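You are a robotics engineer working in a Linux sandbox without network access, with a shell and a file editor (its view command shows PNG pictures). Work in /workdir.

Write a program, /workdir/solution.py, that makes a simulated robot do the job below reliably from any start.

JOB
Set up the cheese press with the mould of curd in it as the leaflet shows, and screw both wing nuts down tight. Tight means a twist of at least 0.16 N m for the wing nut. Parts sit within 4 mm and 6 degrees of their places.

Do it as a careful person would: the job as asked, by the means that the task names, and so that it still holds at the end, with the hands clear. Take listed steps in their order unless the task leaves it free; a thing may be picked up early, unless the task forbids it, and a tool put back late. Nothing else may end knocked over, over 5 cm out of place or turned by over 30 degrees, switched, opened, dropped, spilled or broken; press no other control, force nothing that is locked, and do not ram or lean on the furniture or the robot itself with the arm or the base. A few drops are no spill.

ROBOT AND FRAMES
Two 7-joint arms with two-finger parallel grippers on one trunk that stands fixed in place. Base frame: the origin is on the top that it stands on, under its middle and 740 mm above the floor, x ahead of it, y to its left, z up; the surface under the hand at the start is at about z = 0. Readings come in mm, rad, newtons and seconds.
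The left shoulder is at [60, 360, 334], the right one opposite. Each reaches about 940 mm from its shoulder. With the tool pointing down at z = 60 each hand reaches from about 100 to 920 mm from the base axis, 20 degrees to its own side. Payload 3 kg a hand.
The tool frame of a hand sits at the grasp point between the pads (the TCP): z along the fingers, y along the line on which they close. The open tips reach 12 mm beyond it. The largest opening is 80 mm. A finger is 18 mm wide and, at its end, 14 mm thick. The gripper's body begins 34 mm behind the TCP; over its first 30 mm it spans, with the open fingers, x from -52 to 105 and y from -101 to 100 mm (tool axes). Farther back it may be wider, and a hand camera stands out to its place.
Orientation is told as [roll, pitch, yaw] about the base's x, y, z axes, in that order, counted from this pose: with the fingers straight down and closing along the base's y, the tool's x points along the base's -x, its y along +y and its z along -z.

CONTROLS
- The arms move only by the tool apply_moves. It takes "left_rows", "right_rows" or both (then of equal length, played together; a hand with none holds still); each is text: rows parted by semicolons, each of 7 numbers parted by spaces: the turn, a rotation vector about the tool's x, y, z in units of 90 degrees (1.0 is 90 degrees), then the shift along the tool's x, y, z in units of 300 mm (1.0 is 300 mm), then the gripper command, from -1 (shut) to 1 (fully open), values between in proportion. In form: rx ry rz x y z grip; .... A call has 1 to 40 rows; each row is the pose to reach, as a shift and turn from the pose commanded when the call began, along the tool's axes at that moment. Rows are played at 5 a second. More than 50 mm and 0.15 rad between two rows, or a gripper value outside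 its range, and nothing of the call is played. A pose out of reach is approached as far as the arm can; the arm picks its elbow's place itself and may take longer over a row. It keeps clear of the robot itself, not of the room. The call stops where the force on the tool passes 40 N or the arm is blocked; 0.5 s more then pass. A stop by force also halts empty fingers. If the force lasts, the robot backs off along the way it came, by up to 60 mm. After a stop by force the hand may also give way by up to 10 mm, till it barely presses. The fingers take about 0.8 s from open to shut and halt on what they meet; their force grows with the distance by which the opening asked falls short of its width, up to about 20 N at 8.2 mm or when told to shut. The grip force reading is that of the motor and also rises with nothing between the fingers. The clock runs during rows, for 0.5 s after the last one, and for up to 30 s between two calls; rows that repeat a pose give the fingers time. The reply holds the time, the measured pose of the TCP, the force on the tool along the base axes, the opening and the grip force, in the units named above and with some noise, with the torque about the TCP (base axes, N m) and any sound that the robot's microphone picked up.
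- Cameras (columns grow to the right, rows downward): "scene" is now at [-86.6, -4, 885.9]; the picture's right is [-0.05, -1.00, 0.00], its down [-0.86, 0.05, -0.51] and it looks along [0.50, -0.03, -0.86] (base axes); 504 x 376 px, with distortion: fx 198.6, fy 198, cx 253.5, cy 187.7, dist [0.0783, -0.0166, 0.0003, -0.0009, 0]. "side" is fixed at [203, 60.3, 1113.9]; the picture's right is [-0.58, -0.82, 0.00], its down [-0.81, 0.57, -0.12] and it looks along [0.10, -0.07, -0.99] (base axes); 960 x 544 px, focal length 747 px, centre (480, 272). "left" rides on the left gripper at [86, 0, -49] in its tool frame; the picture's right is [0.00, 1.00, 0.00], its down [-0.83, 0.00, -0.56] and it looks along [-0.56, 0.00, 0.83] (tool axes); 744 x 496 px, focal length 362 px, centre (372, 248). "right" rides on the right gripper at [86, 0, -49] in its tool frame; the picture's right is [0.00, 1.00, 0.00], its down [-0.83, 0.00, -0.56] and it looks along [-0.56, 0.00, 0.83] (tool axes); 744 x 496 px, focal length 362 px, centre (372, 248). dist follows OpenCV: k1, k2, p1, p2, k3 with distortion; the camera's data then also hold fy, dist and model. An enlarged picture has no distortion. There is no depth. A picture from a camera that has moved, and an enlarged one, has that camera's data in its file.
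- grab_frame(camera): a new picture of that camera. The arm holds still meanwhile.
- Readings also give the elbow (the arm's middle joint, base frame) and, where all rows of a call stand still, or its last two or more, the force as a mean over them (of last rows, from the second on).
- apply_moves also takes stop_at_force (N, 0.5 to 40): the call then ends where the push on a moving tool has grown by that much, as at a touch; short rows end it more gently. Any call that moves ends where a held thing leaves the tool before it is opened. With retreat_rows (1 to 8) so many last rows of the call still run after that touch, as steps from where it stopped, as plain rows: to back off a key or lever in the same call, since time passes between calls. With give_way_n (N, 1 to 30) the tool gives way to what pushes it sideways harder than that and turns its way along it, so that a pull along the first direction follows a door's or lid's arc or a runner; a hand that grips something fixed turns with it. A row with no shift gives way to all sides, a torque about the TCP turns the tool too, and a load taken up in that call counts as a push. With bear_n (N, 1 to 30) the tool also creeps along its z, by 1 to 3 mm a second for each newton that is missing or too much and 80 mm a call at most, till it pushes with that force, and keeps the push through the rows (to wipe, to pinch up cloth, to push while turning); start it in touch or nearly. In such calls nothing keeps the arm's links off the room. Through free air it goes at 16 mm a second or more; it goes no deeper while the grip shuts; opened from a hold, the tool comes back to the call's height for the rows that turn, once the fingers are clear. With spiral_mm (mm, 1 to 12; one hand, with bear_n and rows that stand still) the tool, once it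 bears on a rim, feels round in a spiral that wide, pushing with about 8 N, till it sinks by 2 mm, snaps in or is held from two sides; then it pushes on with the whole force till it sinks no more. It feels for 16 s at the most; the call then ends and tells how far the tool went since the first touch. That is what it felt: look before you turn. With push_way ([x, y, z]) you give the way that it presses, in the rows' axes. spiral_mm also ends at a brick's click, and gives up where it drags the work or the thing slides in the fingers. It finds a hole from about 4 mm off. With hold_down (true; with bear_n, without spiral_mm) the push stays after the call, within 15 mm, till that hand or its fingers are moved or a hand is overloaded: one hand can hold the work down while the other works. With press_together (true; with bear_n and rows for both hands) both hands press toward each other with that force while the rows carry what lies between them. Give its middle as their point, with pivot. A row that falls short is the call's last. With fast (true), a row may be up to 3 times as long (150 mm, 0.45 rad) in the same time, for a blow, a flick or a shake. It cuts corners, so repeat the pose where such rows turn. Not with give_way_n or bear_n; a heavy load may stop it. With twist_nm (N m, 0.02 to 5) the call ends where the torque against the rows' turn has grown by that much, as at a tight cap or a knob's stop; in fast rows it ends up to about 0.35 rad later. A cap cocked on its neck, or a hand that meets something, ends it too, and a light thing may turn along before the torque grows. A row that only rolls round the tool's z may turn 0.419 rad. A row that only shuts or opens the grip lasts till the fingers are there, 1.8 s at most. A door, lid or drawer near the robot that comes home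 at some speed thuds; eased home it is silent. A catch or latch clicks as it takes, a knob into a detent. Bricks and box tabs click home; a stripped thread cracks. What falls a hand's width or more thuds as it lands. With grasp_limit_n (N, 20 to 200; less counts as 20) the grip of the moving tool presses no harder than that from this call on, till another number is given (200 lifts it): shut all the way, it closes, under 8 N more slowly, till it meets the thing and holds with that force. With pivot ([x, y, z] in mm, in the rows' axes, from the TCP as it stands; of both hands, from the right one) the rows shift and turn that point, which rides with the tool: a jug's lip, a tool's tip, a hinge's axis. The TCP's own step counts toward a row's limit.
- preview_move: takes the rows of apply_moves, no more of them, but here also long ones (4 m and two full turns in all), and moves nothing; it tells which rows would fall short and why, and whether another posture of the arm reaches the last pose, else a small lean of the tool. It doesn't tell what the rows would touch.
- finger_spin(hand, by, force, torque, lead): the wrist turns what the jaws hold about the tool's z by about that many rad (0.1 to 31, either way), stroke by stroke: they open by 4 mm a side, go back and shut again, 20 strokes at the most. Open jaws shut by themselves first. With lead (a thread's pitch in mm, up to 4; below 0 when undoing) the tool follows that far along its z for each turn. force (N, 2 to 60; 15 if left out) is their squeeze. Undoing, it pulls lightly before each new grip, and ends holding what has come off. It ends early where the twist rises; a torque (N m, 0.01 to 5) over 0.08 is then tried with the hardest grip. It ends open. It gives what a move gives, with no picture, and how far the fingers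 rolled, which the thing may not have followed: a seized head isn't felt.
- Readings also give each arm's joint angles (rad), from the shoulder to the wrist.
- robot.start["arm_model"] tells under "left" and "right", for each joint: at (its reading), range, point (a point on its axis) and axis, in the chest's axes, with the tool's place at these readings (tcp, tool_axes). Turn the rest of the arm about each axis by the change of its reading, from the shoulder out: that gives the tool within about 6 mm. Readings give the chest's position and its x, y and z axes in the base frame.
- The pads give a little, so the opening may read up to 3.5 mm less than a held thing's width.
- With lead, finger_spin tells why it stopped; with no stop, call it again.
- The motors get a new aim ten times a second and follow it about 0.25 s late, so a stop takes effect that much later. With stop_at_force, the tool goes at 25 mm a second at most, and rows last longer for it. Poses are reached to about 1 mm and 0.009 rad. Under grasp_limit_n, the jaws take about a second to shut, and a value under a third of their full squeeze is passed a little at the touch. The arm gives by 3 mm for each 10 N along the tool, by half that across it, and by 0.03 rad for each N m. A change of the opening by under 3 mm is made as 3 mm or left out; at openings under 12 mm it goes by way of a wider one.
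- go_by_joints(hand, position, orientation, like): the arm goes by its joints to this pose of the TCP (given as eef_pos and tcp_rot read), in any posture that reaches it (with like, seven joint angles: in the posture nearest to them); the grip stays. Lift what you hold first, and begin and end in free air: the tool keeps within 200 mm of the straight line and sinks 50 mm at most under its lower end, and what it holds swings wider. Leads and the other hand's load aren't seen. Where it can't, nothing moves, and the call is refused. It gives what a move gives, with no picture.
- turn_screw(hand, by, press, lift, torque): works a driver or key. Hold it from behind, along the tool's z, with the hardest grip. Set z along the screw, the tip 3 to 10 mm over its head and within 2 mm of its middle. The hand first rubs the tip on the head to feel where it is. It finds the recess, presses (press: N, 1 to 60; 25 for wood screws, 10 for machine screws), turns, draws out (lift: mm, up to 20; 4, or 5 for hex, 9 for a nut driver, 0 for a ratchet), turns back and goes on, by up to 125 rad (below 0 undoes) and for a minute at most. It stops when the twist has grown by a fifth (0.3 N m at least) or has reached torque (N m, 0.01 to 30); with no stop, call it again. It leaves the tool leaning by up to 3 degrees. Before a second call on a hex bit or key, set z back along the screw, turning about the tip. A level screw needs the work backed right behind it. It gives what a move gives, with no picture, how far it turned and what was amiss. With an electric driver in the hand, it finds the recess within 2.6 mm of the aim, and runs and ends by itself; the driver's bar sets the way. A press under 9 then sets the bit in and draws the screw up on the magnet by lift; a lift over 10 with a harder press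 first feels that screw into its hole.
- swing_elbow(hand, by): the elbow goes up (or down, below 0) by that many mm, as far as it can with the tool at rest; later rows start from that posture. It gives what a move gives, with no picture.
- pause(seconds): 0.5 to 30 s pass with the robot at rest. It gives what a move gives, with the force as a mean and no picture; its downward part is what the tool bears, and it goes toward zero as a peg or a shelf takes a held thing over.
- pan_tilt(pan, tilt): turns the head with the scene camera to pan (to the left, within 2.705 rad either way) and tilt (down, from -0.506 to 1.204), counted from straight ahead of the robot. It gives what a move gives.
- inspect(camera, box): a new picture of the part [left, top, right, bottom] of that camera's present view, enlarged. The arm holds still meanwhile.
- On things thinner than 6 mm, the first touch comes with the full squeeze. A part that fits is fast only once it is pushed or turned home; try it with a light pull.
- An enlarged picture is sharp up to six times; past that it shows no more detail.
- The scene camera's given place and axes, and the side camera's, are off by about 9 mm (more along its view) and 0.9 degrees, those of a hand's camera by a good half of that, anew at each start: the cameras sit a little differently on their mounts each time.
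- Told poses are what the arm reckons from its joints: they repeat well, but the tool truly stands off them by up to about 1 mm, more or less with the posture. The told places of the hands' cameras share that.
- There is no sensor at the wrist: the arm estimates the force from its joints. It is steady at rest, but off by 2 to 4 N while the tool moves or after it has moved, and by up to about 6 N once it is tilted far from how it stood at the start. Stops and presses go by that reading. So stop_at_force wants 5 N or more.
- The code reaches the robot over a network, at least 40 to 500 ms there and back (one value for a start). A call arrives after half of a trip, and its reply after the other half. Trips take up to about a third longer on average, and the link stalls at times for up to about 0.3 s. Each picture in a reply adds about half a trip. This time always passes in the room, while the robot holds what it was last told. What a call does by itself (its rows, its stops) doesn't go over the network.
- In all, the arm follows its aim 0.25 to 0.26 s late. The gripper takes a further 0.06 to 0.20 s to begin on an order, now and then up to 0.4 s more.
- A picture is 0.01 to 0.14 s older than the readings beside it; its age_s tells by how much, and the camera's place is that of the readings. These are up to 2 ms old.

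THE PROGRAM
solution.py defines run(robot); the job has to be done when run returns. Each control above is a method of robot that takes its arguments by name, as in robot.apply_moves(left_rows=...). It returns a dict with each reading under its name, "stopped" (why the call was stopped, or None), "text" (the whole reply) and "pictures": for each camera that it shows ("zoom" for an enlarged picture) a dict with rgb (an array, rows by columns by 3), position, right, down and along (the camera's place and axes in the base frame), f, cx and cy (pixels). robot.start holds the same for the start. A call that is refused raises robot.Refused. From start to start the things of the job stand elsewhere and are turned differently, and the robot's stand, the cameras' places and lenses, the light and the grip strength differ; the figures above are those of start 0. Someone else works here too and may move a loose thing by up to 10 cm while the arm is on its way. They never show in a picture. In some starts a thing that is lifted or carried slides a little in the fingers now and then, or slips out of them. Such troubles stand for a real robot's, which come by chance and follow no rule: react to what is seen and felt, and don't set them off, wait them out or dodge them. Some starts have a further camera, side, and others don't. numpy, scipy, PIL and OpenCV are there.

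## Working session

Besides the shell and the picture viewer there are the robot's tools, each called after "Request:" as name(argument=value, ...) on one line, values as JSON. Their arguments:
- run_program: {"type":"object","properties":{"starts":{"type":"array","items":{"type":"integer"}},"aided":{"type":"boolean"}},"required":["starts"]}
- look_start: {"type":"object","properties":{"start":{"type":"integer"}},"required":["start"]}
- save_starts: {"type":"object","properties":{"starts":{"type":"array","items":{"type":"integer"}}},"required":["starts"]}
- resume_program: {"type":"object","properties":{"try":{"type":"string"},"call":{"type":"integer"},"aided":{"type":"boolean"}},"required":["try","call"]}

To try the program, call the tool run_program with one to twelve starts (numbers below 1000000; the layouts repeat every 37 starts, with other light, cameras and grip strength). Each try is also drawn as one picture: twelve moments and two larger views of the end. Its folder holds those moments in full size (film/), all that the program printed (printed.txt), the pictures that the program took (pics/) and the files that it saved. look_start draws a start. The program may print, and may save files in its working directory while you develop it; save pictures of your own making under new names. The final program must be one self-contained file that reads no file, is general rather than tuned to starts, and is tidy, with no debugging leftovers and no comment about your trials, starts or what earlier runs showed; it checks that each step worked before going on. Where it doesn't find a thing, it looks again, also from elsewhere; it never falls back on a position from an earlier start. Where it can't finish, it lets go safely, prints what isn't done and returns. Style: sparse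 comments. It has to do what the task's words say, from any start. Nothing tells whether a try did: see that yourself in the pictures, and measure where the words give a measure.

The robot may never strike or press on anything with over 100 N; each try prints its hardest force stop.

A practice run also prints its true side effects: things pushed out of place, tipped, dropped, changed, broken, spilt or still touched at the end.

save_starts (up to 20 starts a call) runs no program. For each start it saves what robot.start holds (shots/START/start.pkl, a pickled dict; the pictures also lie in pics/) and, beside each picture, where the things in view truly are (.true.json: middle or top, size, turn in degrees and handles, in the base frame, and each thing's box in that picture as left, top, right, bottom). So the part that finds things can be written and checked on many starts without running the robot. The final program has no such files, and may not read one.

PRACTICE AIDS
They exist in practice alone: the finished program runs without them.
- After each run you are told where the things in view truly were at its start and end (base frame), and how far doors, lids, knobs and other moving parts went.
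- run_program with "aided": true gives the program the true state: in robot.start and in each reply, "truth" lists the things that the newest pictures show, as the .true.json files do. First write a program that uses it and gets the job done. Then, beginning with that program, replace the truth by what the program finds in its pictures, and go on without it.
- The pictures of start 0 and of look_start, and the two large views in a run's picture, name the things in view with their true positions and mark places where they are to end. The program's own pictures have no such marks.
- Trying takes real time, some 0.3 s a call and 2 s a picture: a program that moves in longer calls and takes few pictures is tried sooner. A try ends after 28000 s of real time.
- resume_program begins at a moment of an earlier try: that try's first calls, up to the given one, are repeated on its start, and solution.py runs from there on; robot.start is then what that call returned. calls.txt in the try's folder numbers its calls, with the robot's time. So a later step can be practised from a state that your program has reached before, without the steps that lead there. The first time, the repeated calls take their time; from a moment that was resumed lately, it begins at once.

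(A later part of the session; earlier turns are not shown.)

```bash
cd /workdir && cat src/e_arm.py
```

```text
# ---------------------------------------------------------- the robot's body

# Spheres (x, y, z, radius) that cover each link of the right arm, in its own frame. The left arm is its mirror image.
LINK_BALLS = [np.array(balls, float) for balls in (
    [(0, 0, -170, 62), (0, 0, -110, 62), (0, -30, -50, 66), (0, -70, 0, 62), (0, 0, 0, 62)],
    [(0, 0, 70, 62), (0, -50, 35, 66), (0, -110, 0, 66), (0, -170, 0, 64)],
    [(0, 0, -100, 62), (20, 10, -55, 64), (82, 55, 0, 58), (50, 35, -25, 64), (82, 10, 0, 58)],
    [(0, 0, 55, 58), (-40, 35, 30, 64), (-82, 75, 0, 64), (-82, 115, 0, 62)],
    [(0, 0, -225, 62), (0, 30, -185, 58), (0, 65, -135, 42), (0, 85, -90, 38), (0, 92, -45, 42),
     (0, 80, 0, 52), (0, 35, 0, 52)],
    [(0, 0, 10, 52), (45, 10, 5, 52), (88, 35, 0, 50), (88, -15, 0, 50)])]
LINK_RADII = np.concatenate(LINK_BALLS)[:, 3]
SHOULDER_BALLS = len(LINK_BALLS[0]) + len(LINK_BALLS[1])
FOREARM_BALLS = len(LINK_BALLS[4]) + len(LINK_BALLS[5])

HAND_BALLS = np.array(
    [(0, y, -54, 21) for y in np.linspace(-82, 82, 13)]
    + [(0, y, -80, 25) for y in np.linspace(-78, 78, 7)]
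    + [(x, y, z, 8) for x in (-44, -32) for y in (-7, 7) for z in (-44, -55, -66)]
    + [(90, 0, -56, 20), (72, 0, -68, 10), (58, 0, -74, 10), (44, 0, -80, 10), (30, 0, -85, 10)]
    + [(0, 0, -95, 36), (0, 0, -127, 52), (0, 0, -160, 52)]
    + [(x, y, -120, 22) for x in (-13, 13) for y in (-70, -48, 48, 70)], float)
TIP_POINTS = np.array([p for p in itertools.product(
    np.linspace(-9, 9, 5), np.linspace(0, 14, 4), np.linspace(-6, 12, 5))
    if abs(p[0]) == 9 or p[1] in (0, 14) or p[2] == 12])
FINGER_BALLS = np.array([(0, 12, -13, 9), (0, 16, -22, 10), (0, 17, -32, 10)], float)
HAND_MARGIN, TIP_MARGIN, LINK_MARGIN, ARM_MARGIN, TRAVEL_MARGIN = 2, 1.2, 10, 18, 22
FELL_SHORT = "it fell short"
HOME = np.array([0, -0.3, 0, -2.2, 0, 2.0, 0])
JOINT_WEIGHTS = np.array([1.2, 1.2, 0.8, 1, 0.5, 0.5, 0.3])


def hand_balls(opening, fine=True):
    tip = np.column_stack([TIP_POINTS, np.full(len(TIP_POINTS), TIP_MARGIN)]) if fine else [(0, 7, 3, 15)]
    finger = np.vstack([tip, FINGER_BALLS]) + (0, opening / 2, 0, 0)
    return np.vstack([HAND_BALLS + (0, 0, 0, HAND_MARGIN), finger, finger * (1, -1, 1, 1)])


def hand_clearance(obstacles, poses, opening):
    balls = hand_balls(opening)
    return clearance(obstacles, spread(poses, balls[:, :3]), balls[:, 3], 8)


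def fingers(opening):
    h = opening / 2
    outlines = [[(h - 0.5, -8), (h + 16, -8), (h + 15, 13), (h - 0.5, 13)],
                [(h + 1, -6), (h + 8, -45), (h + 32, -45), (h + 28, -20), (h + 16, -6)]]
    sideways = pose(R=np.column_stack([EY, EZ, EX]))
    return Model([Prism(outline, -10, 10, frame=spin(EZ, angle) @ sideways)
                  for outline in outlines for angle in (0, PI)])


def camera_pose(picture):
    R = np.column_stack([picture["right"], picture["down"], picture["along"]])
    return pose(picture["position"], Rotation.from_matrix(R).as_matrix())


class Setback(Exception):
    """A step went wrong in a way that another attempt may mend."""


class Refusal(Setback):
    """The robot has turned a call down."""


class Stuck(Setback):
    """A hand can't go back the way it came."""


def joint_distance(a, b):
    return norm((a - b) * JOINT_WEIGHTS)


class Route:
    """Postures between which an arm can go straight by its joints, from where it is to a goal."""

    def __init__(self, arm, goal, obstacles, barred):
        self.arm, self.obstacles, self.barred, self.riders = arm, obstacles, barred, arm.riders()
        self.ends = np.array([arm.q, goal])
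        chain, lifted = arm.chain, [self.ends]
        tools = chain.tool(self.ends)
        self.ups = tools[:, 2, :3] if arm.held and arm.held.model.stays_level else None
        for _ in range(8):
            tools[:, 2, 3] += 25
            lifted.append(np.clip(chain.follow(lifted[-1], tools)[0], chain.low + 0.1, chain.high - 0.1))
        lifted, gaps = np.array(lifted), self.gaps(np.vstack(lifted)).reshape(-1, 2)
        usable = np.minimum.accumulate(gaps) >= np.minimum(gaps[0], 2)
        self.anchors, self.anchor_gaps, self.widening = lifted[usable], gaps[usable], 40
        self.trees = [[list(lifted[:k + 1, end]) for k in np.flatnonzero(usable[:, end])] for end in (0, 1)]

    def gaps(self, q):
        room = self.arm.clearance(q, self.obstacles, self.riders)
        if self.ups is not None:
            room[(self.arm.chain.tool(q)[:, 2, :3] @ self.ups.T).max(1) < np.cos(0.4)] = -np.inf
        for barred in self.barred:
            room[joint_distance(q, barred) < min(0.4, 0.7 * joint_distance(self.ends, barred).min())] = -np.inf
        return room

    def reach(self, a, b):
        """The share of a straight way that is free. The margin may be short only near the ends and over them."""
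        q = np.linspace(a, b, int(joint_distance(a, b) / 0.03) + 2)[1:]
        needed = self.anchor_gaps - 2 + self.widening * joint_distance(q[:, None], self.anchors)
        return np.logical_and.accumulate(self.gaps(q) >= np.minimum(needed.min(1), TRAVEL_MARGIN)).mean()

    def grow(self, tree, target):
        """Extends the nearest of a tree's paths toward a posture, and tells whether it got there."""
        path = tree[np.argmin(joint_distance(np.array([path[-1] for path in tree]), target))]
        share = self.reach(path[-1], target)
        if share > 0:
            tree.append(path + [path[-1] + (target - path[-1]) * (1 if share == 1 else 0.7 * share)])
        return share == 1

    def sample(self, tree, scatter):
        chain, rng = self.arm.chain, self.arm.rng
        q = tree[rng.integers(len(tree))][-1] + rng.normal(size=(12, 7)) * scatter
        for _ in range(0 if self.ups is None else 3):
            T = chain.tool(q)
            T[:, :3, :3] = turn(np.cross(T[:, :3, :3] @ self.ups[0], EZ)) @ T[:, :3, :3]
            q = chain.follow(q, T, (1, 1))[0]
        q = np.clip(q, chain.low + 0.1, chain.high - 0.1)
        return q[np.argmax(self.gaps(q))]

    def shortened(self, path):
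        for _ in range(4):
            path, kept = hops(path, 2) + path[-1:], [0]
            while kept[-1] < len(path) - 1:
                k = kept[-1]
                kept.append(next(j for j in range(len(path) - 1, k, -1) if j == k + 1 or self.reach(path[k], path[j]) == 1))
            path = [path[k] for k in kept[::-1]]
        return path

    def search(self):
        if self.reach(*self.ends) == 1:
            return list(self.ends)
        for count in range(500):
            own, other = self.trees[count % 2], self.trees[1 - count % 2]
            self.widening = 40 if count < 150 else 15
            if count > 1:
                self.grow(own, self.sample(own, min(0.2 + count / 300, 0.6)))
            if self.grow(other, own[-1][-1]):
                return self.shortened(self.trees[0][-1] + self.trees[1][-1][-2::-1])
        raise Setback(f"no free way for the {self.arm.side} arm")


class Arm:
    """One arm with its gripper and camera."""

    def __init__(self, room, side):
        self.room, self.side, self.robot = room, side, room.robot
        self.chain = Chain(side, self.robot.start)
        self.aim, self.jaws, self.held, self.grasp = self.T, 80.0, None, None
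        self.camera = Camera(inv(self.T) @ camera_pose(self.robot.start["pictures"][side]))
        self.rng, self.way_out = np.random.default_rng(0), []
        mirror = 1 if side == "right" else -1
        self.links = [balls[:, :3] * ((1, 1, mirror) if k % 2 else (1, mirror, 1)) for k, balls in enumerate(LINK_BALLS)]

    def reading(self, name):
        return np.array(self.room.readings[f"{self.side}_{name}"])

    @property
    def T(self):
        return pose(self.reading("eef_pos"), Rotation.from_euler("xyz", self.reading("tcp_rot")).as_matrix() @ DOWN)

    @property
    def q(self):
        return self.chain.from_reading(self.reading("joint angles"))

    @property
    def opening(self):
        return float(self.reading("opening"))

    @property
    def other(self):
        return next(arm for arm in self.room.arms if arm is not self)

    def present_grasp(self):
        part, grasp = self.held.model, self.grasp
        T = part.nearest_alike(self.held.T, inv(grasp.T), part is NUT)
        return Grasp(inv(T), grasp.width, grasp.ajar, grasp.cost, grasp.final)

    # Checks

    def link_centres(self, frames):
        return np.concatenate([spread(T, centres) for T, centres in zip(frames, self.links)], -2)

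    def body(self, q=None):
        frames, hand = self.chain.frames(self.q if q is None else q), hand_balls(80, False)
        return Balls(np.vstack([self.link_centres(frames), apply(frames[7], hand[:, :3])]),
                     np.concatenate([LINK_RADII, hand[:, 3]]) + ARM_MARGIN)

    def clearance(self, q, obstacles, riders=None):
        """The gap that the links, and any spheres that ride on the tool, keep at each posture."""
        frames = self.chain.frames(q)
        centres, radii = self.link_centres(frames), LINK_RADII + LINK_MARGIN
        hand = HAND_BALLS[::2] if riders is None else riders
        outer = np.concatenate([centres[..., -FOREARM_BALLS:, :], spread(frames[7], hand[:, :3])], -2)
        sizes = np.concatenate([radii[-FOREARM_BALLS:], hand[:, 3] + 6])
        own = (norm(outer[..., None, :] - centres[..., None, :SHOULDER_BALLS, :])
               - sizes[:, None] - LINK_RADII[:SHOULDER_BALLS]).min((-1, -2))
        if riders is not None:
            centres = np.concatenate([centres, outer[..., FOREARM_BALLS:, :]], -2)
            radii = np.concatenate([radii, hand[:, 3]])
        return np.minimum(own, clearance(obstacles, centres[..., SHOULDER_BALLS:, :], radii[SHOULDER_BALLS:]))

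    def riders(self):
        balls = hand_balls(self.opening, False)
        if self.held is None:
            return balls
        cover = self.held.model.cover
        return np.vstack([balls, np.column_stack([apply(self.held.T, cover[:, :3]), cover[:, 3]])])

    def trace(self, q, poses, obstacles, least=0):
        """Follows tool poses (..., steps, 4, 4) from postures q: the end postures and the room to spare.

        Nearness to a joint's limit and brisk joint motion count as want of room.
        """
        room = np.full(len(q), np.inf)
        q = q.copy()
        for k in range(poses.shape[-3]):
            live = np.flatnonzero(room > least)
            if len(live):
                step = poses[k] if poses.ndim == 3 else poses[live, k]
                new, miss = self.chain.follow(q[live], step)
                spare = np.min([self.clearance(new, obstacles), (self.chain.slack(new) - 0.1) * 150,
                                (0.36 - abs(new - q[live])[:, :6].max(1)) * 150, (1 - miss) * 100], 0)
                room[live], q[live] = np.minimum(room[live], spare), new
        return q, room

    def can_follow(self, poses, obstacles, room=-4):
        return self.trace(self.q[None], np.array(in_steps(self.aim, poses, 25, 0.15)), obstacles, room)[1][0] > room

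    def best_leg(self, legs, costs, obstacles):
        """The cheapest of some straight approaches that the arm can follow: cost, index, first posture."""
        best = (np.inf, None, None)
        order = np.argsort(costs)
        for batch in (order[k:k + 16] for k in range(0, len(order), 16)):
            if costs[batch[0]] > best[0] - 0.6:
                break
            ends, index = self.chain.postures(legs[batch, -1], 0.09, 0.11)
            if not len(ends):
                continue
            index, room = batch[index], np.minimum(self.clearance(ends, obstacles), (self.chain.slack(ends) - 0.1) * 150)
            ranked = np.argsort(costs[index] + self.strain(ends, room))
            ranked = ranked[room[ranked] > 0]
            for few in (ranked[k:k + size] for k, size in ((0, 40), (40, 160), (200, 600))):
                if not len(few) or best[0] < np.inf and few[0] != ranked[0]:
                    break
                q, spare = self.trace(ends[few], legs[index[few], ::-1], obstacles)
                kept = [k for k in np.argsort(costs[index[few]] + self.strain(q, spare)) if spare[k] > 0][:20]
                if kept:
                    q, chosen = q[kept], index[few][kept]
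                    swung = np.vstack([q + way * 0.08 * self.chain.self_motion(q) for way in (-1, 1)])
                    forward = self.trace(swung, legs[np.tile(chosen, 2)], obstacles)[1].reshape(2, -1).min(0)
                    cost = np.where(forward > 0, costs[chosen] + self.strain(q, np.minimum(spare[kept], forward)), np.inf)
                    if cost.min() < best[0]:
                        best = (cost.min(), chosen[cost.argmin()], q[cost.argmin()])
        return best

    def strain(self, q, room):
        """The cost of postures that are odd, far off, near the shoulder's singularity or short of room."""
        return (0.25 * joint_distance(q, HOME) + 0.1 * joint_distance(q, self.q)
                + 3 * np.maximum(0.15 - abs(q[:, 1]), 0) + np.clip(1 - room / 25, 0, 2))

    # Motions

    def call(self, control, **arguments):
        try:
            reply = getattr(self.robot, control)(**arguments)
        except self.robot.Refused as refusal:
            raise Refusal(f"{control} was refused: {refusal}")
        self.room.readings = {**self.room.readings, **reply}
        stop = reply.get("stopped")
        dev_call(self, control, arguments, reply)  #dev
        if stop:
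            self.aim = self.T
            if "left the tool" in stop and self.held:
                self.held = None
                raise Setback("the part slipped out of the fingers")
        return stop

    def play(self, steps, jaws=None, **options):
        """Plays tool poses as rows and tells why they were stopped, if they were."""
        jaws = [self.jaws] * len(steps) if jaws is None else jaws
        for k in range(0, len(steps), 40):
            rows = []
            for T, opening in zip(steps[k:k + 40], jaws[k:k + 40]):
                D = inv(self.aim) @ T
                row = [*rotvec(D[:3, :3]) / (PI / 2), *D[:3, 3] / 300, np.clip(opening / 40 - 1, -1, 1)]
                rows.append(" ".join(f"{value:.6f}" for value in row))
            dev_predict(self, steps[k:k + 40])  #dev
            before = self.aim
            stop = self.call("apply_moves", **{f"{self.side}_rows": ";".join(rows)}, **options)
            self.jaws = opening
            if stop and "on the row's line" in stop:
                self.aim = nearest_on([before, *steps[k:k + 40]], self.T)
            if stop:
                return stop
            self.aim = T
            if "bear_n" in options:
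                self.aim = T @ pose(EZ * (inv(T) @ self.T)[2, 3])
            elif gap(self.T, T)[0] > 6 or "out of reach" in self.room.readings["text"]:
                self.aim = self.T
                return FELL_SHORT
        return None

    def feel(self, *poses, speed=25, force=7):
        """Moves until the tool touches something, and tells whether it did."""
        stop = self.play(in_steps(self.aim, poses, speed / 5, 0.05), stop_at_force=force)
        if stop and "force" not in stop:
            raise Setback(f"the {self.side} arm stopped: {stop}")
        return stop is not None

    def move(self, *poses, speed=70):
        stop = self.play(in_steps(self.aim, poses, speed / 5, 0.1))
        if stop:
            raise Setback(f"the {self.side} arm stopped: {stop}")

    def grip(self, opening):
        if abs(opening - self.jaws) > 0.5 or self.held is None and abs(opening - self.opening) > 3:
            self.play([self.aim], [opening])

    def back_out(self):
        """Leaves tight quarters the way the hand came in."""
        way, self.way_out = self.way_out, []
        for T in way:
            if T[2, 3] > self.aim[2, 3] - 3 and self.feel(T, force=14):
                self.way_out = way
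                raise Stuck(f"the {self.side} hand is caught")

    def go_straight(self, q, obstacles):
        """Goes to a posture by the joints or, where the robot refuses that, by rows. Tells whether it got there."""
        T = self.chain.tool(q)
        angles = Rotation.from_matrix(T[:3, :3] @ DOWN).as_euler("xyz")
        try:
            stop = self.call("go_by_joints", hand=self.side, position=T[:3, 3].tolist(),
                             orientation=angles.tolist(), like=self.chain.to_reading(q).tolist())
            self.aim = self.T if stop else T
        except Refusal:
            log("  refused", self.side, self.q, q, self.other.q)  #dev
            poses = self.chain.tool(np.linspace(self.q, q, 12)[1:])
            if not self.can_follow(poses, obstacles):
                return False
            stop = self.play(in_steps(self.aim, poses, 20, 0.1))
        if stop and stop != FELL_SHORT:
            raise Setback(f"the {self.side} arm stopped: {stop}")
        return not stop and norm(self.body().centres - self.body(q).centres).max() < 50

    def travel(self, goal, obstacles):
        barred = []
        for _ in range(4):
            path = Route(self, goal, obstacles, barred).search()
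            steps = [q for a, b in zip(path, path[1:]) for q in np.linspace(a, b, int(joint_distance(a, b)) + 2)[1:]]
            log("  route", self.side, len(steps), round(sum(joint_distance(a, b) for a, b in zip(path, path[1:])), 1), "direct", round(joint_distance(path[0], goal), 1)) if len(path) > 2 else 0  #dev
            missed = next((q for q in steps if not self.go_straight(q, obstacles)), None)
            if missed is None:
                return
            barred.append(missed)
        raise Setback(f"the {self.side} arm doesn't get to where it should")

    def look(self, around=None, margin=8):
        """A picture from the hand's camera, enlarged to take in the given points."""
        whole = View(self.robot.start["pictures"][self.side], self.T, self.camera)
        share = 1
        if around is not None:
            around = np.vstack([around + margin * way for way in np.vstack([np.eye(3), -np.eye(3)])])
            uv = np.clip(whole.project(around)[0], 0, whole.size)
            share = max((np.ptp(uv, axis=0) / whole.size).max(), 1 / 5)
        if share > 0.8:
            picture = self.robot.grab_frame(camera=self.side)["pictures"][self.side]
        else:
            size = whole.size * share
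            corner = np.clip((uv.min(0) + uv.max(0) - size) / 2, 0, whole.size - size)
            frame = np.rint([*corner, *corner + size]).astype(int).tolist()
            picture = self.robot.inspect(camera=self.side, box=frame)["pictures"]["zoom"]
        tool = pose(self.T[:3, 3], (camera_pose(picture) @ inv(self.camera.told))[:3, :3])
        held = [self.held.carried(tool)] if self.held else []
        return View(picture, tool, self.camera, [Thing(fingers(self.opening), tool)] + held)


def nearest_on(poses, T):
    """The pose on a path that is nearest to a given one."""
    options = []
    for A, B in zip(poses, poses[1:]):
        way = (B - A)[:3, 3]
        options.append(between(A, B, np.clip((T - A)[:3, 3] @ way / (way @ way + 1e-9), 0, 1)))
    return min(options, key=lambda option: gap(option, T) @ np.array([1, 50]))


def in_steps(start, poses, shift, angle):
    steps = []
    for end in poses:
        far, wide = gap(start, end)
        count = int(max(far / shift, wide / angle)) + 1
        steps += [between(start, end, k / count) for k in range(1, count + 1)]
        start = end
    return steps
```

```bash
cd /workdir && cat src/g_plan.py
```

```text
# ---------------------------------------------------------------- planning

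class Seat:
    """Where a part goes, in the frame's axes, and what guides it there."""

    def __init__(self, index, stacked):
        self.index, (self.part, self.x, _) = index, STEPS[index]
        below = [k for k in range(index) if STEPS[k][1] in (0, self.x) or not self.x]
        self.z = stacked[below[-1]].T[2, 3] + STEPS[below[-1]][2] if below else BASE_TOP
        self.rods = [self.x] if self.x else [] if self.part.round else [-ROD_AT, ROD_AT]
        if self.rods:
            self.marks = [Thing(THREAD, pose((x, 0, ROD_TOP))) for x in self.rods]
            self.guide = Thing(Model(self.marks))
            self.entry = ROD_TOP - self.z
        else:
            self.guide = stacked[-1] if stacked else Thing(Model(FRAME.solids[1:2]))
            self.marks = [self.guide]
            self.entry = self.guide.high[2] + 0.6 - self.z
        off = self.guide.middle[:2]
        self.T = pose((self.x, 0, self.z) if self.rods else (*off - unit(off) * min(norm(off), 0.7), self.z))


class Way:
    """A grasp with a straight approach to it, and the posture in which that begins."""

    def __init__(self, cost=np.inf, arm=None, grasp=None, leg=None, q=None):
        self.cost, self.arm, self.grasp, self.leg, self.q = cost, arm, grasp, leg, q

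    @property
    def bottom(self):
        return self.leg[np.argmin(self.leg[:, 2, 3].round(3))]


def near_pose(G):
    """A pose just over a grasp, from which the way to it keeps to the plane between the pads."""
    return moved(G, 35 * unit(EZ - G[:3, 1] * G[2, 1]))


def pick_leg(G, rise):
    """The way down to a grasp, from a pose that lies so far off the near one."""
    near = near_pose(G)
    return hops([moved(near, rise), near], 3) + hops([near, G], 2) + [G]


def pick_legs(G):
    """Ways to a grasp: partly along the tool, straight down, and in from either side."""
    rises = [45 * unit(EZ - G[:3, 2]), 50 * EZ] + [20 * EZ + y * G[:3, 1] for y in (-50, 50)]
    return [pick_leg(G, rise) for rise in rises]


def sights(top, mark, mount):
    """Two poses to either side of a tool pose, from which the camera has a mark well in view."""
    camera, across = top @ mount, top[:3, 1]
    ahead, sight = np.cross(across, EZ), mark - camera[:3, 3]
    slopes = np.tan(np.clip(np.arctan2(camera[:3, 2] @ ahead, -camera[2, 2]) + np.array([-0.3, 0.2]), -1, 1))
    shift = sight @ ahead - np.clip(sight @ ahead, *-sight[2] * slopes)
    return [moved(top, ahead * shift + across * y) for y in (46, -46)]


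def place_leg(G, height, marks, mount):
    """Two poses to look at each mark from, the pose over the seat, and the way down; three poses make each hop."""
    top = moved(G, EZ * height)
    stops = [T for k, mark in enumerate(marks) for T in sights(top, mark, mount)[::1 - 2 * k]]
    return hops(stops + [top], 3) + hops([top, G], 7) + [G]


def squared_up(thing):
    """The pose to grasp a part by. One that can roll is taken as if it had rolled until it lay level."""
    part, T = thing.model, thing.T
    level = pose(T[:3, 3], level_axes(T))
    if part is NUT and abs(T[2, 2]) < 0.7:
        level = NUT.nearest_alike(level @ spin(EZ, PI / 2), T)
        return level if gap(level, T)[1] < 0.42 else T
    return level if part.round and abs(T[2, 2]) < 0.999 else T


def grasp_poses(thing, T, roll=0.45):
    """The tool poses, pointing more or less down, that stand to a thing as T does; and their costs."""
    G = squared_up(thing) @ thing.model.alike @ T
    G = G[(G[:, 2, 2] < -0.3) & (abs(G[:, 2, 1]) < roll)]
    return G, 1.5 * (1 + G[:, 2, 2]) + 2 * abs(G[:, 2, 1]) + 0.4 * np.maximum(-G[:, 2, 0], 0)


class Planner:
    def __init__(self, room):
        self.room, self.tried = room, []

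    def choose(self, arm, grasp, opening, poses, costs, legs_to, without, near=()):
        """The best way to one of some tool poses on which the arm keeps clear of all but one thing."""
        if not len(poses):
            return Way()
        obstacles = self.room.obstacles(arm, without, parked=True)
        near = obstacles + list(near)
        spare = hand_clearance(near, np.array(poses), opening)
        for other, G in self.tried:
            spare[(other is arm) & (abs(np.array(poses) - G)[:, :3] < (0.2, 0.2, 0.2, 10)).all((1, 2))] = 0
        options = [(leg, costs[k] + 0.3 * min(rank, 2), spare[k])
                   for k in np.flatnonzero(spare > 0) for rank, leg in enumerate(legs_to(poses[k]))]
        if not options:
            return Way()
        legs, costs, spare = (np.array(column) for column in zip(*options))
        spare = np.minimum(spare, hand_clearance(near, legs[:, :-1], opening).min(1))
        legs, costs = legs[spare > 0], (costs + 0.4 * np.maximum(1 - spare / 6, 0))[spare > 0]
        cost, index, q = arm.best_leg(legs, costs, obstacles)
        return Way() if q is None else Way(cost, arm, grasp, legs[index], q)

    def pick(self, arm, grasp, thing, without):
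        room = self.room
        inside = (abs(apply(room.frame.back, thing.middle)[:2]) < FRAME.high[:2]).all()
        rise = EZ * max(room.frame.high[2] - thing.low[2], 55)
        legs_to = (lambda G: [pick_leg(G, rise)]) if inside else pick_legs
        poses, costs = grasp_poses(thing, grasp.entry, 0.45 if gap(grasp.entry, grasp.T)[1] < 0.1 else 0.2)
        return self.choose(arm, grasp, grasp.wide, poses, costs, legs_to, without, [thing])

    def place(self, arm, grasp, seat, without=None):
        part, frame = seat.part, self.room.frame.T
        drops = (0, 8, 16, 24, 32) if part is WASHER else (seat.entry,) if part is NUT else (0,)
        options = list(itertools.product(drops, DISH.turns if part is NUT else part.turns))
        poses = [frame @ moved(seat.T, EZ * drop) @ S @ grasp.T for drop, S in options]
        marks = [apply(frame, mark.middle) for mark in seat.marks]

        def legs_to(G):
            leg = place_leg(G, frame[2, 3] + ROD_TOP + 28 - (G @ inv(grasp.T))[2, 3], marks, arm.camera.mount)
            return [leg + [G @ spin(EZ, angle) for angle in np.linspace(0, SWEEP + 0.2, 13)[1:] if part is NUT]]

        return self.choose(arm, grasp, grasp.ajar, poses, [drop / 20 * (part is WASHER) for drop, _ in options],
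                           legs_to, without)

    def visit(self, seat):
        """The best way for either empty hand to a seat."""
        holds = [grasp for grasp in seat.part.holds if grasp.final]
        for grasp in holds:
            way = min((self.place(arm, grasp, seat) for arm in self.room.arms), key=lambda way: way.cost)
            if way.arm:
                return way
        raise Setback(f"no hand gets to the seat of the {seat.part.name}")

    def put_down(self, arm, grasp, stopovers, without=None):
        """The best way to one of some resting poses; a wing nut may be let go leaning."""
        poses, costs = [], []
        for thing, cost in stopovers:
            part = thing.model
            for lean in (0, 0.2, -0.2, 0.4, -0.4) if part is NUT and thing.T[2, 2] > 0.9 else (0,):
                R = turn(thing.T[:3, :3] @ grasp.T[:3, 1] * lean) @ thing.T[:3, :3]
                leaning = Thing(part, set_down(part, R, thing.middle[None], self.room.mat)[0])
                leaning = leaning.carried(pose(EZ * 5 * (part is WASHER)))
                for G, own in zip(*grasp_poses(leaning, grasp.T, 0.08)):
                    poses.append(G)
                    costs.append(cost + own + 3 * abs(lean))
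        return self.choose(arm, grasp, grasp.ajar, poses, costs, lambda G: pick_legs(G)[:1], without)

    def stopovers(self, part, rests, near):
        """Resting poses on free, flat ground on the mat or close beside it, and their costs."""
        room, radius = self.room, min(part.reach, 65)
        things = room.things() + room.stand + room.furniture[1:2] + room.furniture[3:]
        spots = apply(room.mat.T, np.mgrid[-120:121:20, -500:501:20, 0:1].reshape(3, -1).T)
        rim = ground(room.mat, spots[:, None] + heading(np.arange(8) * PI / 4) * (radius + 25))
        spots[:, 2] = rim.max(1) + 3
        reach = np.min([abs(norm((spots - arm.chain.shoulder)[:, :2]) - 430) for arm in room.arms], 0)
        spare = clearance(things, spots[:, None], radius, 120)
        cost = (120 - spare + 0.4 * reach + 0.05 * norm(spots - near) + 6 * (MAT_TOP - rim.min(1))) / 100
        cost[(spare < 15) | (np.ptp(rim, axis=1) > 0)] = np.inf
        found = []
        for _ in range(6):
            best = np.argmin(cost)
            for rest in rests if np.isfinite(cost[best]) else []:
                for yaw in range(1 if rest is UPRIGHT and part.round else 6 if rest is UPRIGHT or part.flip is not None else 12):
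                    thing = Thing(part, set_down(part, turn(EZ * yaw * PI / 6) @ rest, spots[best][None], room.mat)[0])
                    if (clearance(things, apply(thing.T, part.cover[:, :3])[None], part.cover[:, 3]) > 0
                            and np.ptp(ground(room.mat, thing.corners())) == 0):
                        found.append((thing, cost[best]))
            cost[norm(spots - spots[best]) < 130] = np.inf
        return found

    def transfer(self, things, destination, without, enough=0):
        """The cheapest way to take one of the things with a grasp that also suits its destination."""
        best = (np.inf, None, None)
        for grasp, thing in itertools.product(things[0].model.holds, things):
            for arm in sorted(self.room.arms, key=lambda arm: norm(arm.chain.shoulder - thing.middle)):
                if enough < best[0] > grasp.cost + 1.5 and destination.may_suit(arm, grasp):
                    there = self.pick(arm, grasp, thing, without or thing)
                    if grasp.cost + there.cost + 0.5 < best[0]:
                        cost = grasp.cost + there.cost + destination.cost(arm, grasp)
                        best = min(best, (cost, thing, there), key=lambda option: option[0])
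        return best

    def destinations(self, things, seat):
        """The seat; then stopovers from which it can be reached; then those from which these can."""
        part, without = seat.part, things[0] if len(things) == 1 else None
        found = [Destination(lambda arm, grasp: self.place(arm, grasp, seat, without))]
        yield found[0]
        for rests in [[UPRIGHT]] + [[ON_SIDE]] * (len(part.rests) > 1):
            good = []
            for thing, cost in self.stopovers(part, rests, things[0].middle):
                for goal in found if len(good) < 14 else []:
                    onward = self.transfer([thing], goal, without, enough=20)[0]
                    if np.isfinite(onward):
                        good.append((thing, cost + onward / 3))
                        break
            found.append(Destination(lambda arm, grasp, good=good: self.put_down(arm, grasp, good, without), good))
            yield found[-1]

    def next_move(self, things, seat):
        """Which part to take and how; and the stopovers for it, unless it can go straight into the press."""
        for destination in self.destinations(things, seat):
            _, thing, way = self.transfer(things, destination, None)
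            if thing:
                return thing, way, destination.stopovers
        raise Setback(f"no arm can take the {seat.part.name} where it lies")


class Destination:
    """The seat or a set of stopovers, with the cost of getting there for each arm and grasp."""

    def __init__(self, way, stopovers=None):
        self.way, self.stopovers, self.known = way, stopovers, {}

    def may_suit(self, arm, grasp):
        return (grasp.final or self.stopovers is not None) and self.known.get((arm, grasp), 0) < np.inf

    def cost(self, arm, grasp):
        if (arm, grasp) not in self.known:
            self.known[arm, grasp] = self.way(arm, grasp).cost
        return self.known[arm, grasp]
```

```bash
cd /workdir && sed -n 1,300p src/h_job.py
```

```text
# ----------------------------------------------------------------- the job

class Moved(Setback):
    """A thing lies elsewhere than was planned for."""


class Descent:
    """The line down which a held part goes to its seat."""

    def __init__(self, arm, target, top):
        self.arm, self.target, self.top, self.aside = arm, target, top, np.zeros(3)

    def tool_at(self, height):
        held = self.arm.held
        T = moved(self.target, self.target[:3, 2] * height + self.aside)
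        return held.model.nearest_alike(T, self.top @ held.T, held.model is NUT) @ held.back

    @property
    def height(self):
        held = self.arm.held
        return apply(self.arm.T, held.middle)[2] - apply(self.target, held.model.middle)[2]

    def lower(self, height, speed, force):
        T = self.tool_at(height)
        self.arm.way_out = [moved(T, self.target[:3, 2] * (self.top - T)[2, 3])]
        return self.arm.feel(T, speed=speed, force=force)


class Crank:
    """Fingers that stand on either side of a nut on its rod and push its wings round with their edges.

    Nothing is clamped, so the rod isn't pulled about. Angles count about the tool's z from the start pose.
    """
    GAP, CLEAR, TOUCH, SLACK = 27, 64, 0.74, 0.4

    def __init__(self, arm, start, wings):
        self.arm, self.start, self.angle = arm, start, 0.0
        self.wings = np.arctan2(-wings @ start[:3, 0], wings @ start[:3, 1]) - 0.25

    def turn_to(self, angle, step, **options):
        angles = np.linspace(self.angle, angle, int(abs(angle - self.angle) / step) + 2)
        stop = self.arm.play([self.start @ spin(EZ, a) for a in angles], **options)
        self.angle = angle + wrap(rotvec((inv(self.start) @ self.arm.aim)[:3, :3])[2] - angle)
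        if stop and "torque grew" not in stop:
            raise Setback(f"the {self.arm.side} arm stopped: {stop}")

    @property
    def twist(self):
        return self.arm.reading("wrist_torque")[2]

    def stroke(self, free):
        """Pushes the wings on, briskly through a free angle, until they resist or the wrist's sweep ends.

        Tells how far they went and what twist they bore. The twist is the drop in the reading as the
        fingers let go, for the reading itself wanders while the arm moves.
        """
        arm = self.arm
        self.turn_to((self.wings - self.TOUCH - self.SLACK) % PI, 0.39)
        arm.grip(self.GAP)
        first = self.angle + self.SLACK
        self.turn_to(min(first + max(free, 0), SWEEP), 0.2, **({"twist_nm": 0.5} if free > 0 else {}))
        while self.angle < SWEEP - 0.01:
            self.turn_to(self.angle + 0.08, 0.1)
            log("   step", self.angle, self.twist, arm.opening, arm.reading("grip_force")) if self.twist > 0.1 or arm.reading("grip_force") > 1.5 else 0  #dev
            if self.twist > 0.2 or arm.reading("grip_force") > 2:
                break
        self.wings = max(self.angle, first) + self.TOUCH
        loaded = self.twist
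        arm.grip(self.CLEAR)
        return max(self.angle - first, 0), loaded - self.twist


class Job:
    def __init__(self, robot):
        self.room = Room(robot)
        self.planner = Planner(self.room)
        self.way, self.failures, self.trouble, self.searches = Way(), 0, None, []
        self.wound, self.rounds = {ROD_AT: FREE_RUN, -ROD_AT: FREE_RUN}, 0

    def set_out(self, way, opening=None):
        """Brings a hand to where a way begins."""
        self.way = way
        self.room.park(way.arm.other)
        if opening:
            way.arm.grip(opening)
        self.room.travel(way.arm, way.q)

    # Taking a part

    def locate(self, arm, thing, views):
        """Looks at a loose part from where the hand is, and tells where it now lies."""
        room, part = self.room, thing.model
        others = room.things(thing)
        view = arm.look(thing.corners(), 10)
        seen = refit(thing, [view], others, mat=room.mat)
        dev_snap("locate", view, seen, trust(seen, [view]))  #dev
        if trust(seen, [view]) < 0.33 or norm(seen.middle - thing.middle) > 4:
            views[:] = [arm.look()]
            options = [seen] + [refit(found, views, others, mat=room.mat)
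                                for found in room.find(part, views, 1, thing.middle, thing)]
            seen = max(options, key=lambda option: trust(option, views))
            dev_snap("search", views[0], seen, trust(seen, views))  #dev
            if trust(seen, views) < 0.2:
                room.loose.remove(thing)
                raise Moved(f"the {part.name} is no longer where it was")
        if norm(seen.middle - thing.middle) > 4 + 4 * (not views):
            views.clear()
        views.append(view)
        if len(views) > 1:
            seen = refit(seen, views, others, 1.5, 0.04, room.mat)
        room.loose[room.loose.index(thing)] = seen
        if part.apart(seen.T, thing.T) > 10 + part.reach / 10:
            raise Moved(f"the {part.name} has moved")
        return seen

    def asides(self, arm):
        """Up to two poses beside the present one to which the hand is free to go."""
        room, top = self.room, arm.aim
        across, ahead = top[:3, 1], np.cross(top[:3, 1], EZ)
        poses = [moved(top, by) for by in (42 * across, -42 * across, 30 * EZ - 30 * ahead, 30 * EZ + 30 * ahead)]
        return [T for T in poses if hand_clearance(room.obstacles(arm), np.array(in_steps(top, [T], 12, 1)), arm.jaws).min() > 5
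                and arm.can_follow([T, top], room.obstacles(arm), 2)][:2]

    def approach(self, thing, way):
        """Brings the open fingers round a part, looking at it on the way. Tells where it and the grasp are."""
        room, arm, grasp, part = self.room, way.arm, way.grasp, thing.model
        self.set_out(way, grasp.wide)
        views, top, G = [], way.leg[0], way.leg[-1]
        thing = self.locate(arm, thing, views)
        for T in self.asides(arm):
            arm.way_out = [top]
            with suppress(Setback):
                arm.move(T)
            thing = self.locate(arm, thing, views)
        arm.move(top)
        for low in (False, True):
            G = part.nearest_alike(squared_up(thing), G @ inv(grasp.entry)) @ grasp.entry
            stops = [near_pose(G), G]
            if (hand_clearance(room.fixtures(), np.array(in_steps(arm.aim, stops, 10, 1)), grasp.wide).min() < -0.9
                    or not arm.can_follow(stops, room.obstacles(arm, thing))):
                raise Moved(f"the way to the {part.name} isn't free")
            arm.way_out = [near_pose(G), top]
            if arm.feel(*stops[:1 + low]) and gap(arm.T, stops[low])[0] > 2.5:
                raise Setback(f"the fingers met something on their way to the {part.name}")
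            if not low:
                thing = self.locate(arm, thing, views)
        if part is NUT and abs(thing.T[2, 0]) > 0.12 and abs(thing.T[:3, 0] @ G[:3, 1]) > 0.8:
            # One wing's tip lies on the ground, so the fingers have to skim that.
            touched = arm.feel(moved(G, -EZ * 6), speed=6, force=5)
            log("skim", touched, (arm.T - G)[2, 3], (arm.aim - G)[2, 3])  #dev
            arm.move(moved(G, EZ * ((arm.T - G)[2, 3] + 0.5)))
        return thing, G

    def pick(self, thing, way):
        arm, grasp, part = way.arm, way.grasp, thing.model
        thing, G = self.approach(thing, way)
        log("pick", part.name, arm.side, thing.middle, "tilt", np.degrees(np.arccos(min(thing.T[2, 2], 1))), "pitch", np.degrees(np.arcsin(grasp.T[2, 0])))  #dev
        slip = inv(arm.T) @ G
        arm.grip(80 if grasp.inside else 0)
        arm.move(arm.aim)
        log("opening", arm.opening, grasp.width)  #dev
        if abs(arm.opening - grasp.width) > 3.5:
            arm.grip(grasp.wide)
            raise Setback(f"the fingers missed the {part.name}")
        centred = pose(slip[:3, 3] * (1, 0, 1), turn(rotvec(slip[:3, :3]) * EY))
        arm.held, arm.grasp = Thing(part, centred @ inv(grasp.T) @ grasp.entry @ inv(G) @ thing.T), grasp
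        self.room.loose.remove(thing)
        self.failures, self.searches = 0, [self.search_seat, self.search_table]
        arm.move(near_pose(G), speed=30)
        arm.move(way.leg[0], speed=50)
        arm.way_out = []
        self.check_hold(arm)

    def check_hold(self, arm):
        """Measures how the part sits in the fingers."""
        part, T = arm.held.model, arm.held.T
        if abs(arm.opening - arm.grasp.width) > 4:
            raise Setback(f"the {part.name} isn't held as it should be")
        view = arm.look(apply(arm.T, arm.held.corners()), 8).from_hand()
        best = fit(part, T, [view], (0.6, 1, 0.3), 0.01)
        first = best  #dev
        for shift, tilt in (((3, 1, 3), (0.02, 0.08, 0.02)), ((8, 1, 8), (0.02, 0.25, 0.02))):
            slid = fit(part, fit(part, T, [view], shift, tilt, starts=60).T, [view], (0.6, 0.6, 0.3), 0.01)
            if slid.support > 1.2 * best.support + 0.03:
                best = slid
        dev_snap("hold", view, best, first.support, offset(part, T, best.T))  #dev
        if trust(best, [view]) < 0.15:
            raise Setback(f"the {part.name} isn't held as it should be")
        arm.held = best

    def let_go(self, arm):
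        thing = arm.held.carried(arm.T)
        arm.held = None
        arm.grip(arm.grasp.ajar)
        arm.move(arm.aim)
        return thing

    def put_down(self, arm, stopovers=None):
        """Sets the held part down on free ground, at one of the given resting poses if it can."""
        room, part, planner = self.room, arm.held.model, self.planner
        way = planner.put_down(arm, arm.present_grasp(), stopovers or [])
        if not way.arm:
            anywhere = planner.stopovers(part, part.rests, arm.T[:3, 3])
            way = planner.put_down(arm, arm.present_grasp(), anywhere)
            way = way if way.arm else planner.put_down(arm, arm.grasp, anywhere)
        if not way.arm:
            raise Setback(f"there is no room to put the {part.name} down")
        self.set_out(way)
        G = way.leg[-1]
        arm.way_out = [near_pose(G), way.leg[0]]
        if not (arm.feel(near_pose(G), moved(G, EZ * 5)) or arm.feel(moved(G, -EZ), speed=6, force=5)):
            log("no touch")  #dev
        thing = self.let_go(arm)
        R = thing.T[:3, :3]
        R = swing(R[:, 2], EZ) @ R if R[2, 2] > 0.8 else R
        room.loose.append(Thing(part, set_down(part, R, thing.middle[None], room.mat)[0]))
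        self.searches = []
        log("put down", part.name, room.loose[-1].middle, thing.T[2, :3])  #dev
        arm.back_out()

    # Putting it into the press

    def track_press(self, arm):
        """Measures where the press stands, and searches for it if it has been moved."""
        room, before, views = self.room, self.room.frame, [arm.look()]
        press = Model([Thing(FRAME)] + room.stacked)

        def fit_from(T, shift, yaw):
            return fit(press, T, views, (shift, shift, 0.05), (1e-4, 1e-4, yaw), room.loose, finest=0.3)

        found = fit_from(before.T, 3, 0.015)
        dev_snap("press", views[0], found, offset(press, before.T, found.T))  #dev
        if found.support < 0.33:
            steps = itertools.product(range(-100, 101, 25), range(-100, 101, 25), (-0.25, 0, 0.25))
            guesses = [moved(before.T, (x, y, 0)) @ spin(EZ, yaw) for x, y, yaw in steps]
            best = max((fit_from(T, 10, 0.1) for T in guesses), key=lambda option: option.support * option.count ** 0.3)
            if best.support > 1.3 * found.support:
                found = fit_from(best.T, 3, 0.015)
            dev_snap("press search", views[0], found, offset(press, before.T, found.T))  #dev
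        if found.support < 0.24:
            raise Setback("the press isn't to be seen")
        room.set_frame(found.T)
        if FRAME.apart(before.T, found.T) > 10:
            raise Moved("the press has moved")

    def sight(self, arm, way, things):
        """Looks at each of some things in the press from both sides. Tells the pictures and the pose over the seat."""
        *stops, top = way.leg[::3][:2 * len(things) + 1]
        views = []
        for k, T in enumerate(stops):
            arm.move(T)
            views.append(arm.look(things[k // 2].carried(self.room.frame.T).corners(), 6))
        return views, top

    def line_up(self, arm, seat, way):
        """Measures the seat and the hold, and brings the part just over its entry."""
        room = self.room
        views, top = self.sight(arm, way, seat.marks)
        self.check_hold(arm)
        guide = seat.guide.carried(room.frame.T)
        others = room.press()[1:] if seat.rods else room.press()[:-1]
        found = fit(guide.model, guide.T, views, 1.5, (1e-4, 1e-4, 0.004), others, finest=0.1, points=3)
        dev_snap("guide", views[-1], found, offset(guide.model, guide.T, found.T), others=others)  #dev
        if found.support < 0.2:
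            raise Setback(f"the seat of the {seat.part.name} isn't to be seen")
        descent = Descent(arm, found.T @ seat.guide.back @ seat.T, top)
        arm.move(descent.tool_at(ROD_TOP + 28 - seat.z), speed=60)
        if descent.lower(seat.entry + 12, 25, 8):
            raise Setback(f"the {seat.part.name} met something on its way down")
        self.check_hold(arm)
        return descent

    def enter(self, arm, seat, descent):
        """Gets the part past its entry, feeling round for it where it is blocked."""
        goal = max(seat.entry - (14 if len(seat.rods) > 1 else 8), 2)
        rings = [heading(np.arange(6 * k) * PI / 3 / k + k) * k for k in (1, 2)]
        for count, aside in enumerate(np.vstack([np.zeros(3), *rings]) * seat.part.play):
            descent.aside = aside
            arm.move(descent.tool_at(seat.entry + 5), descent.tool_at(seat.entry + 3), speed=30)
            touched, hold = descent.lower(goal, 6, 5), arm.held
            log("entry", count, aside, descent.height - seat.entry, touched)  #dev
            if seat.rods or touched and count % 3 == 0:
                self.check_hold(arm)
            if descent.height < goal + 3.5 and gap(hold.T, arm.held.T)[1] < 0.035 + 1 / seat.part.reach:
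                return
            arm.move(moved(arm.aim, EZ * (seat.entry + 4 - descent.height + np.ptp(arm.held.carried(arm.T).corners()[:, 2]) - seat.part.height)), speed=20)
        raise Setback(f"the {seat.part.name} doesn't go in")

    def sink(self, arm, seat, descent, way):
        """Lowers a part that has entered until it rests on its seat; one on the rods may slide the last bit."""
        part = seat.part
        drop = (self.room.frame.back @ way.bottom @ inv(way.grasp.T))[2, 3] - seat.z
        for force in (7, 10, 14):
            if descent.height < drop + 6 or not descent.lower(drop + 4, 25, force):
                break
        if drop < 1:
            descent.lower(-4, 6, 5)
        log("height", part.name, descent.height, "entry", seat.entry, "drop", drop)  #dev
```

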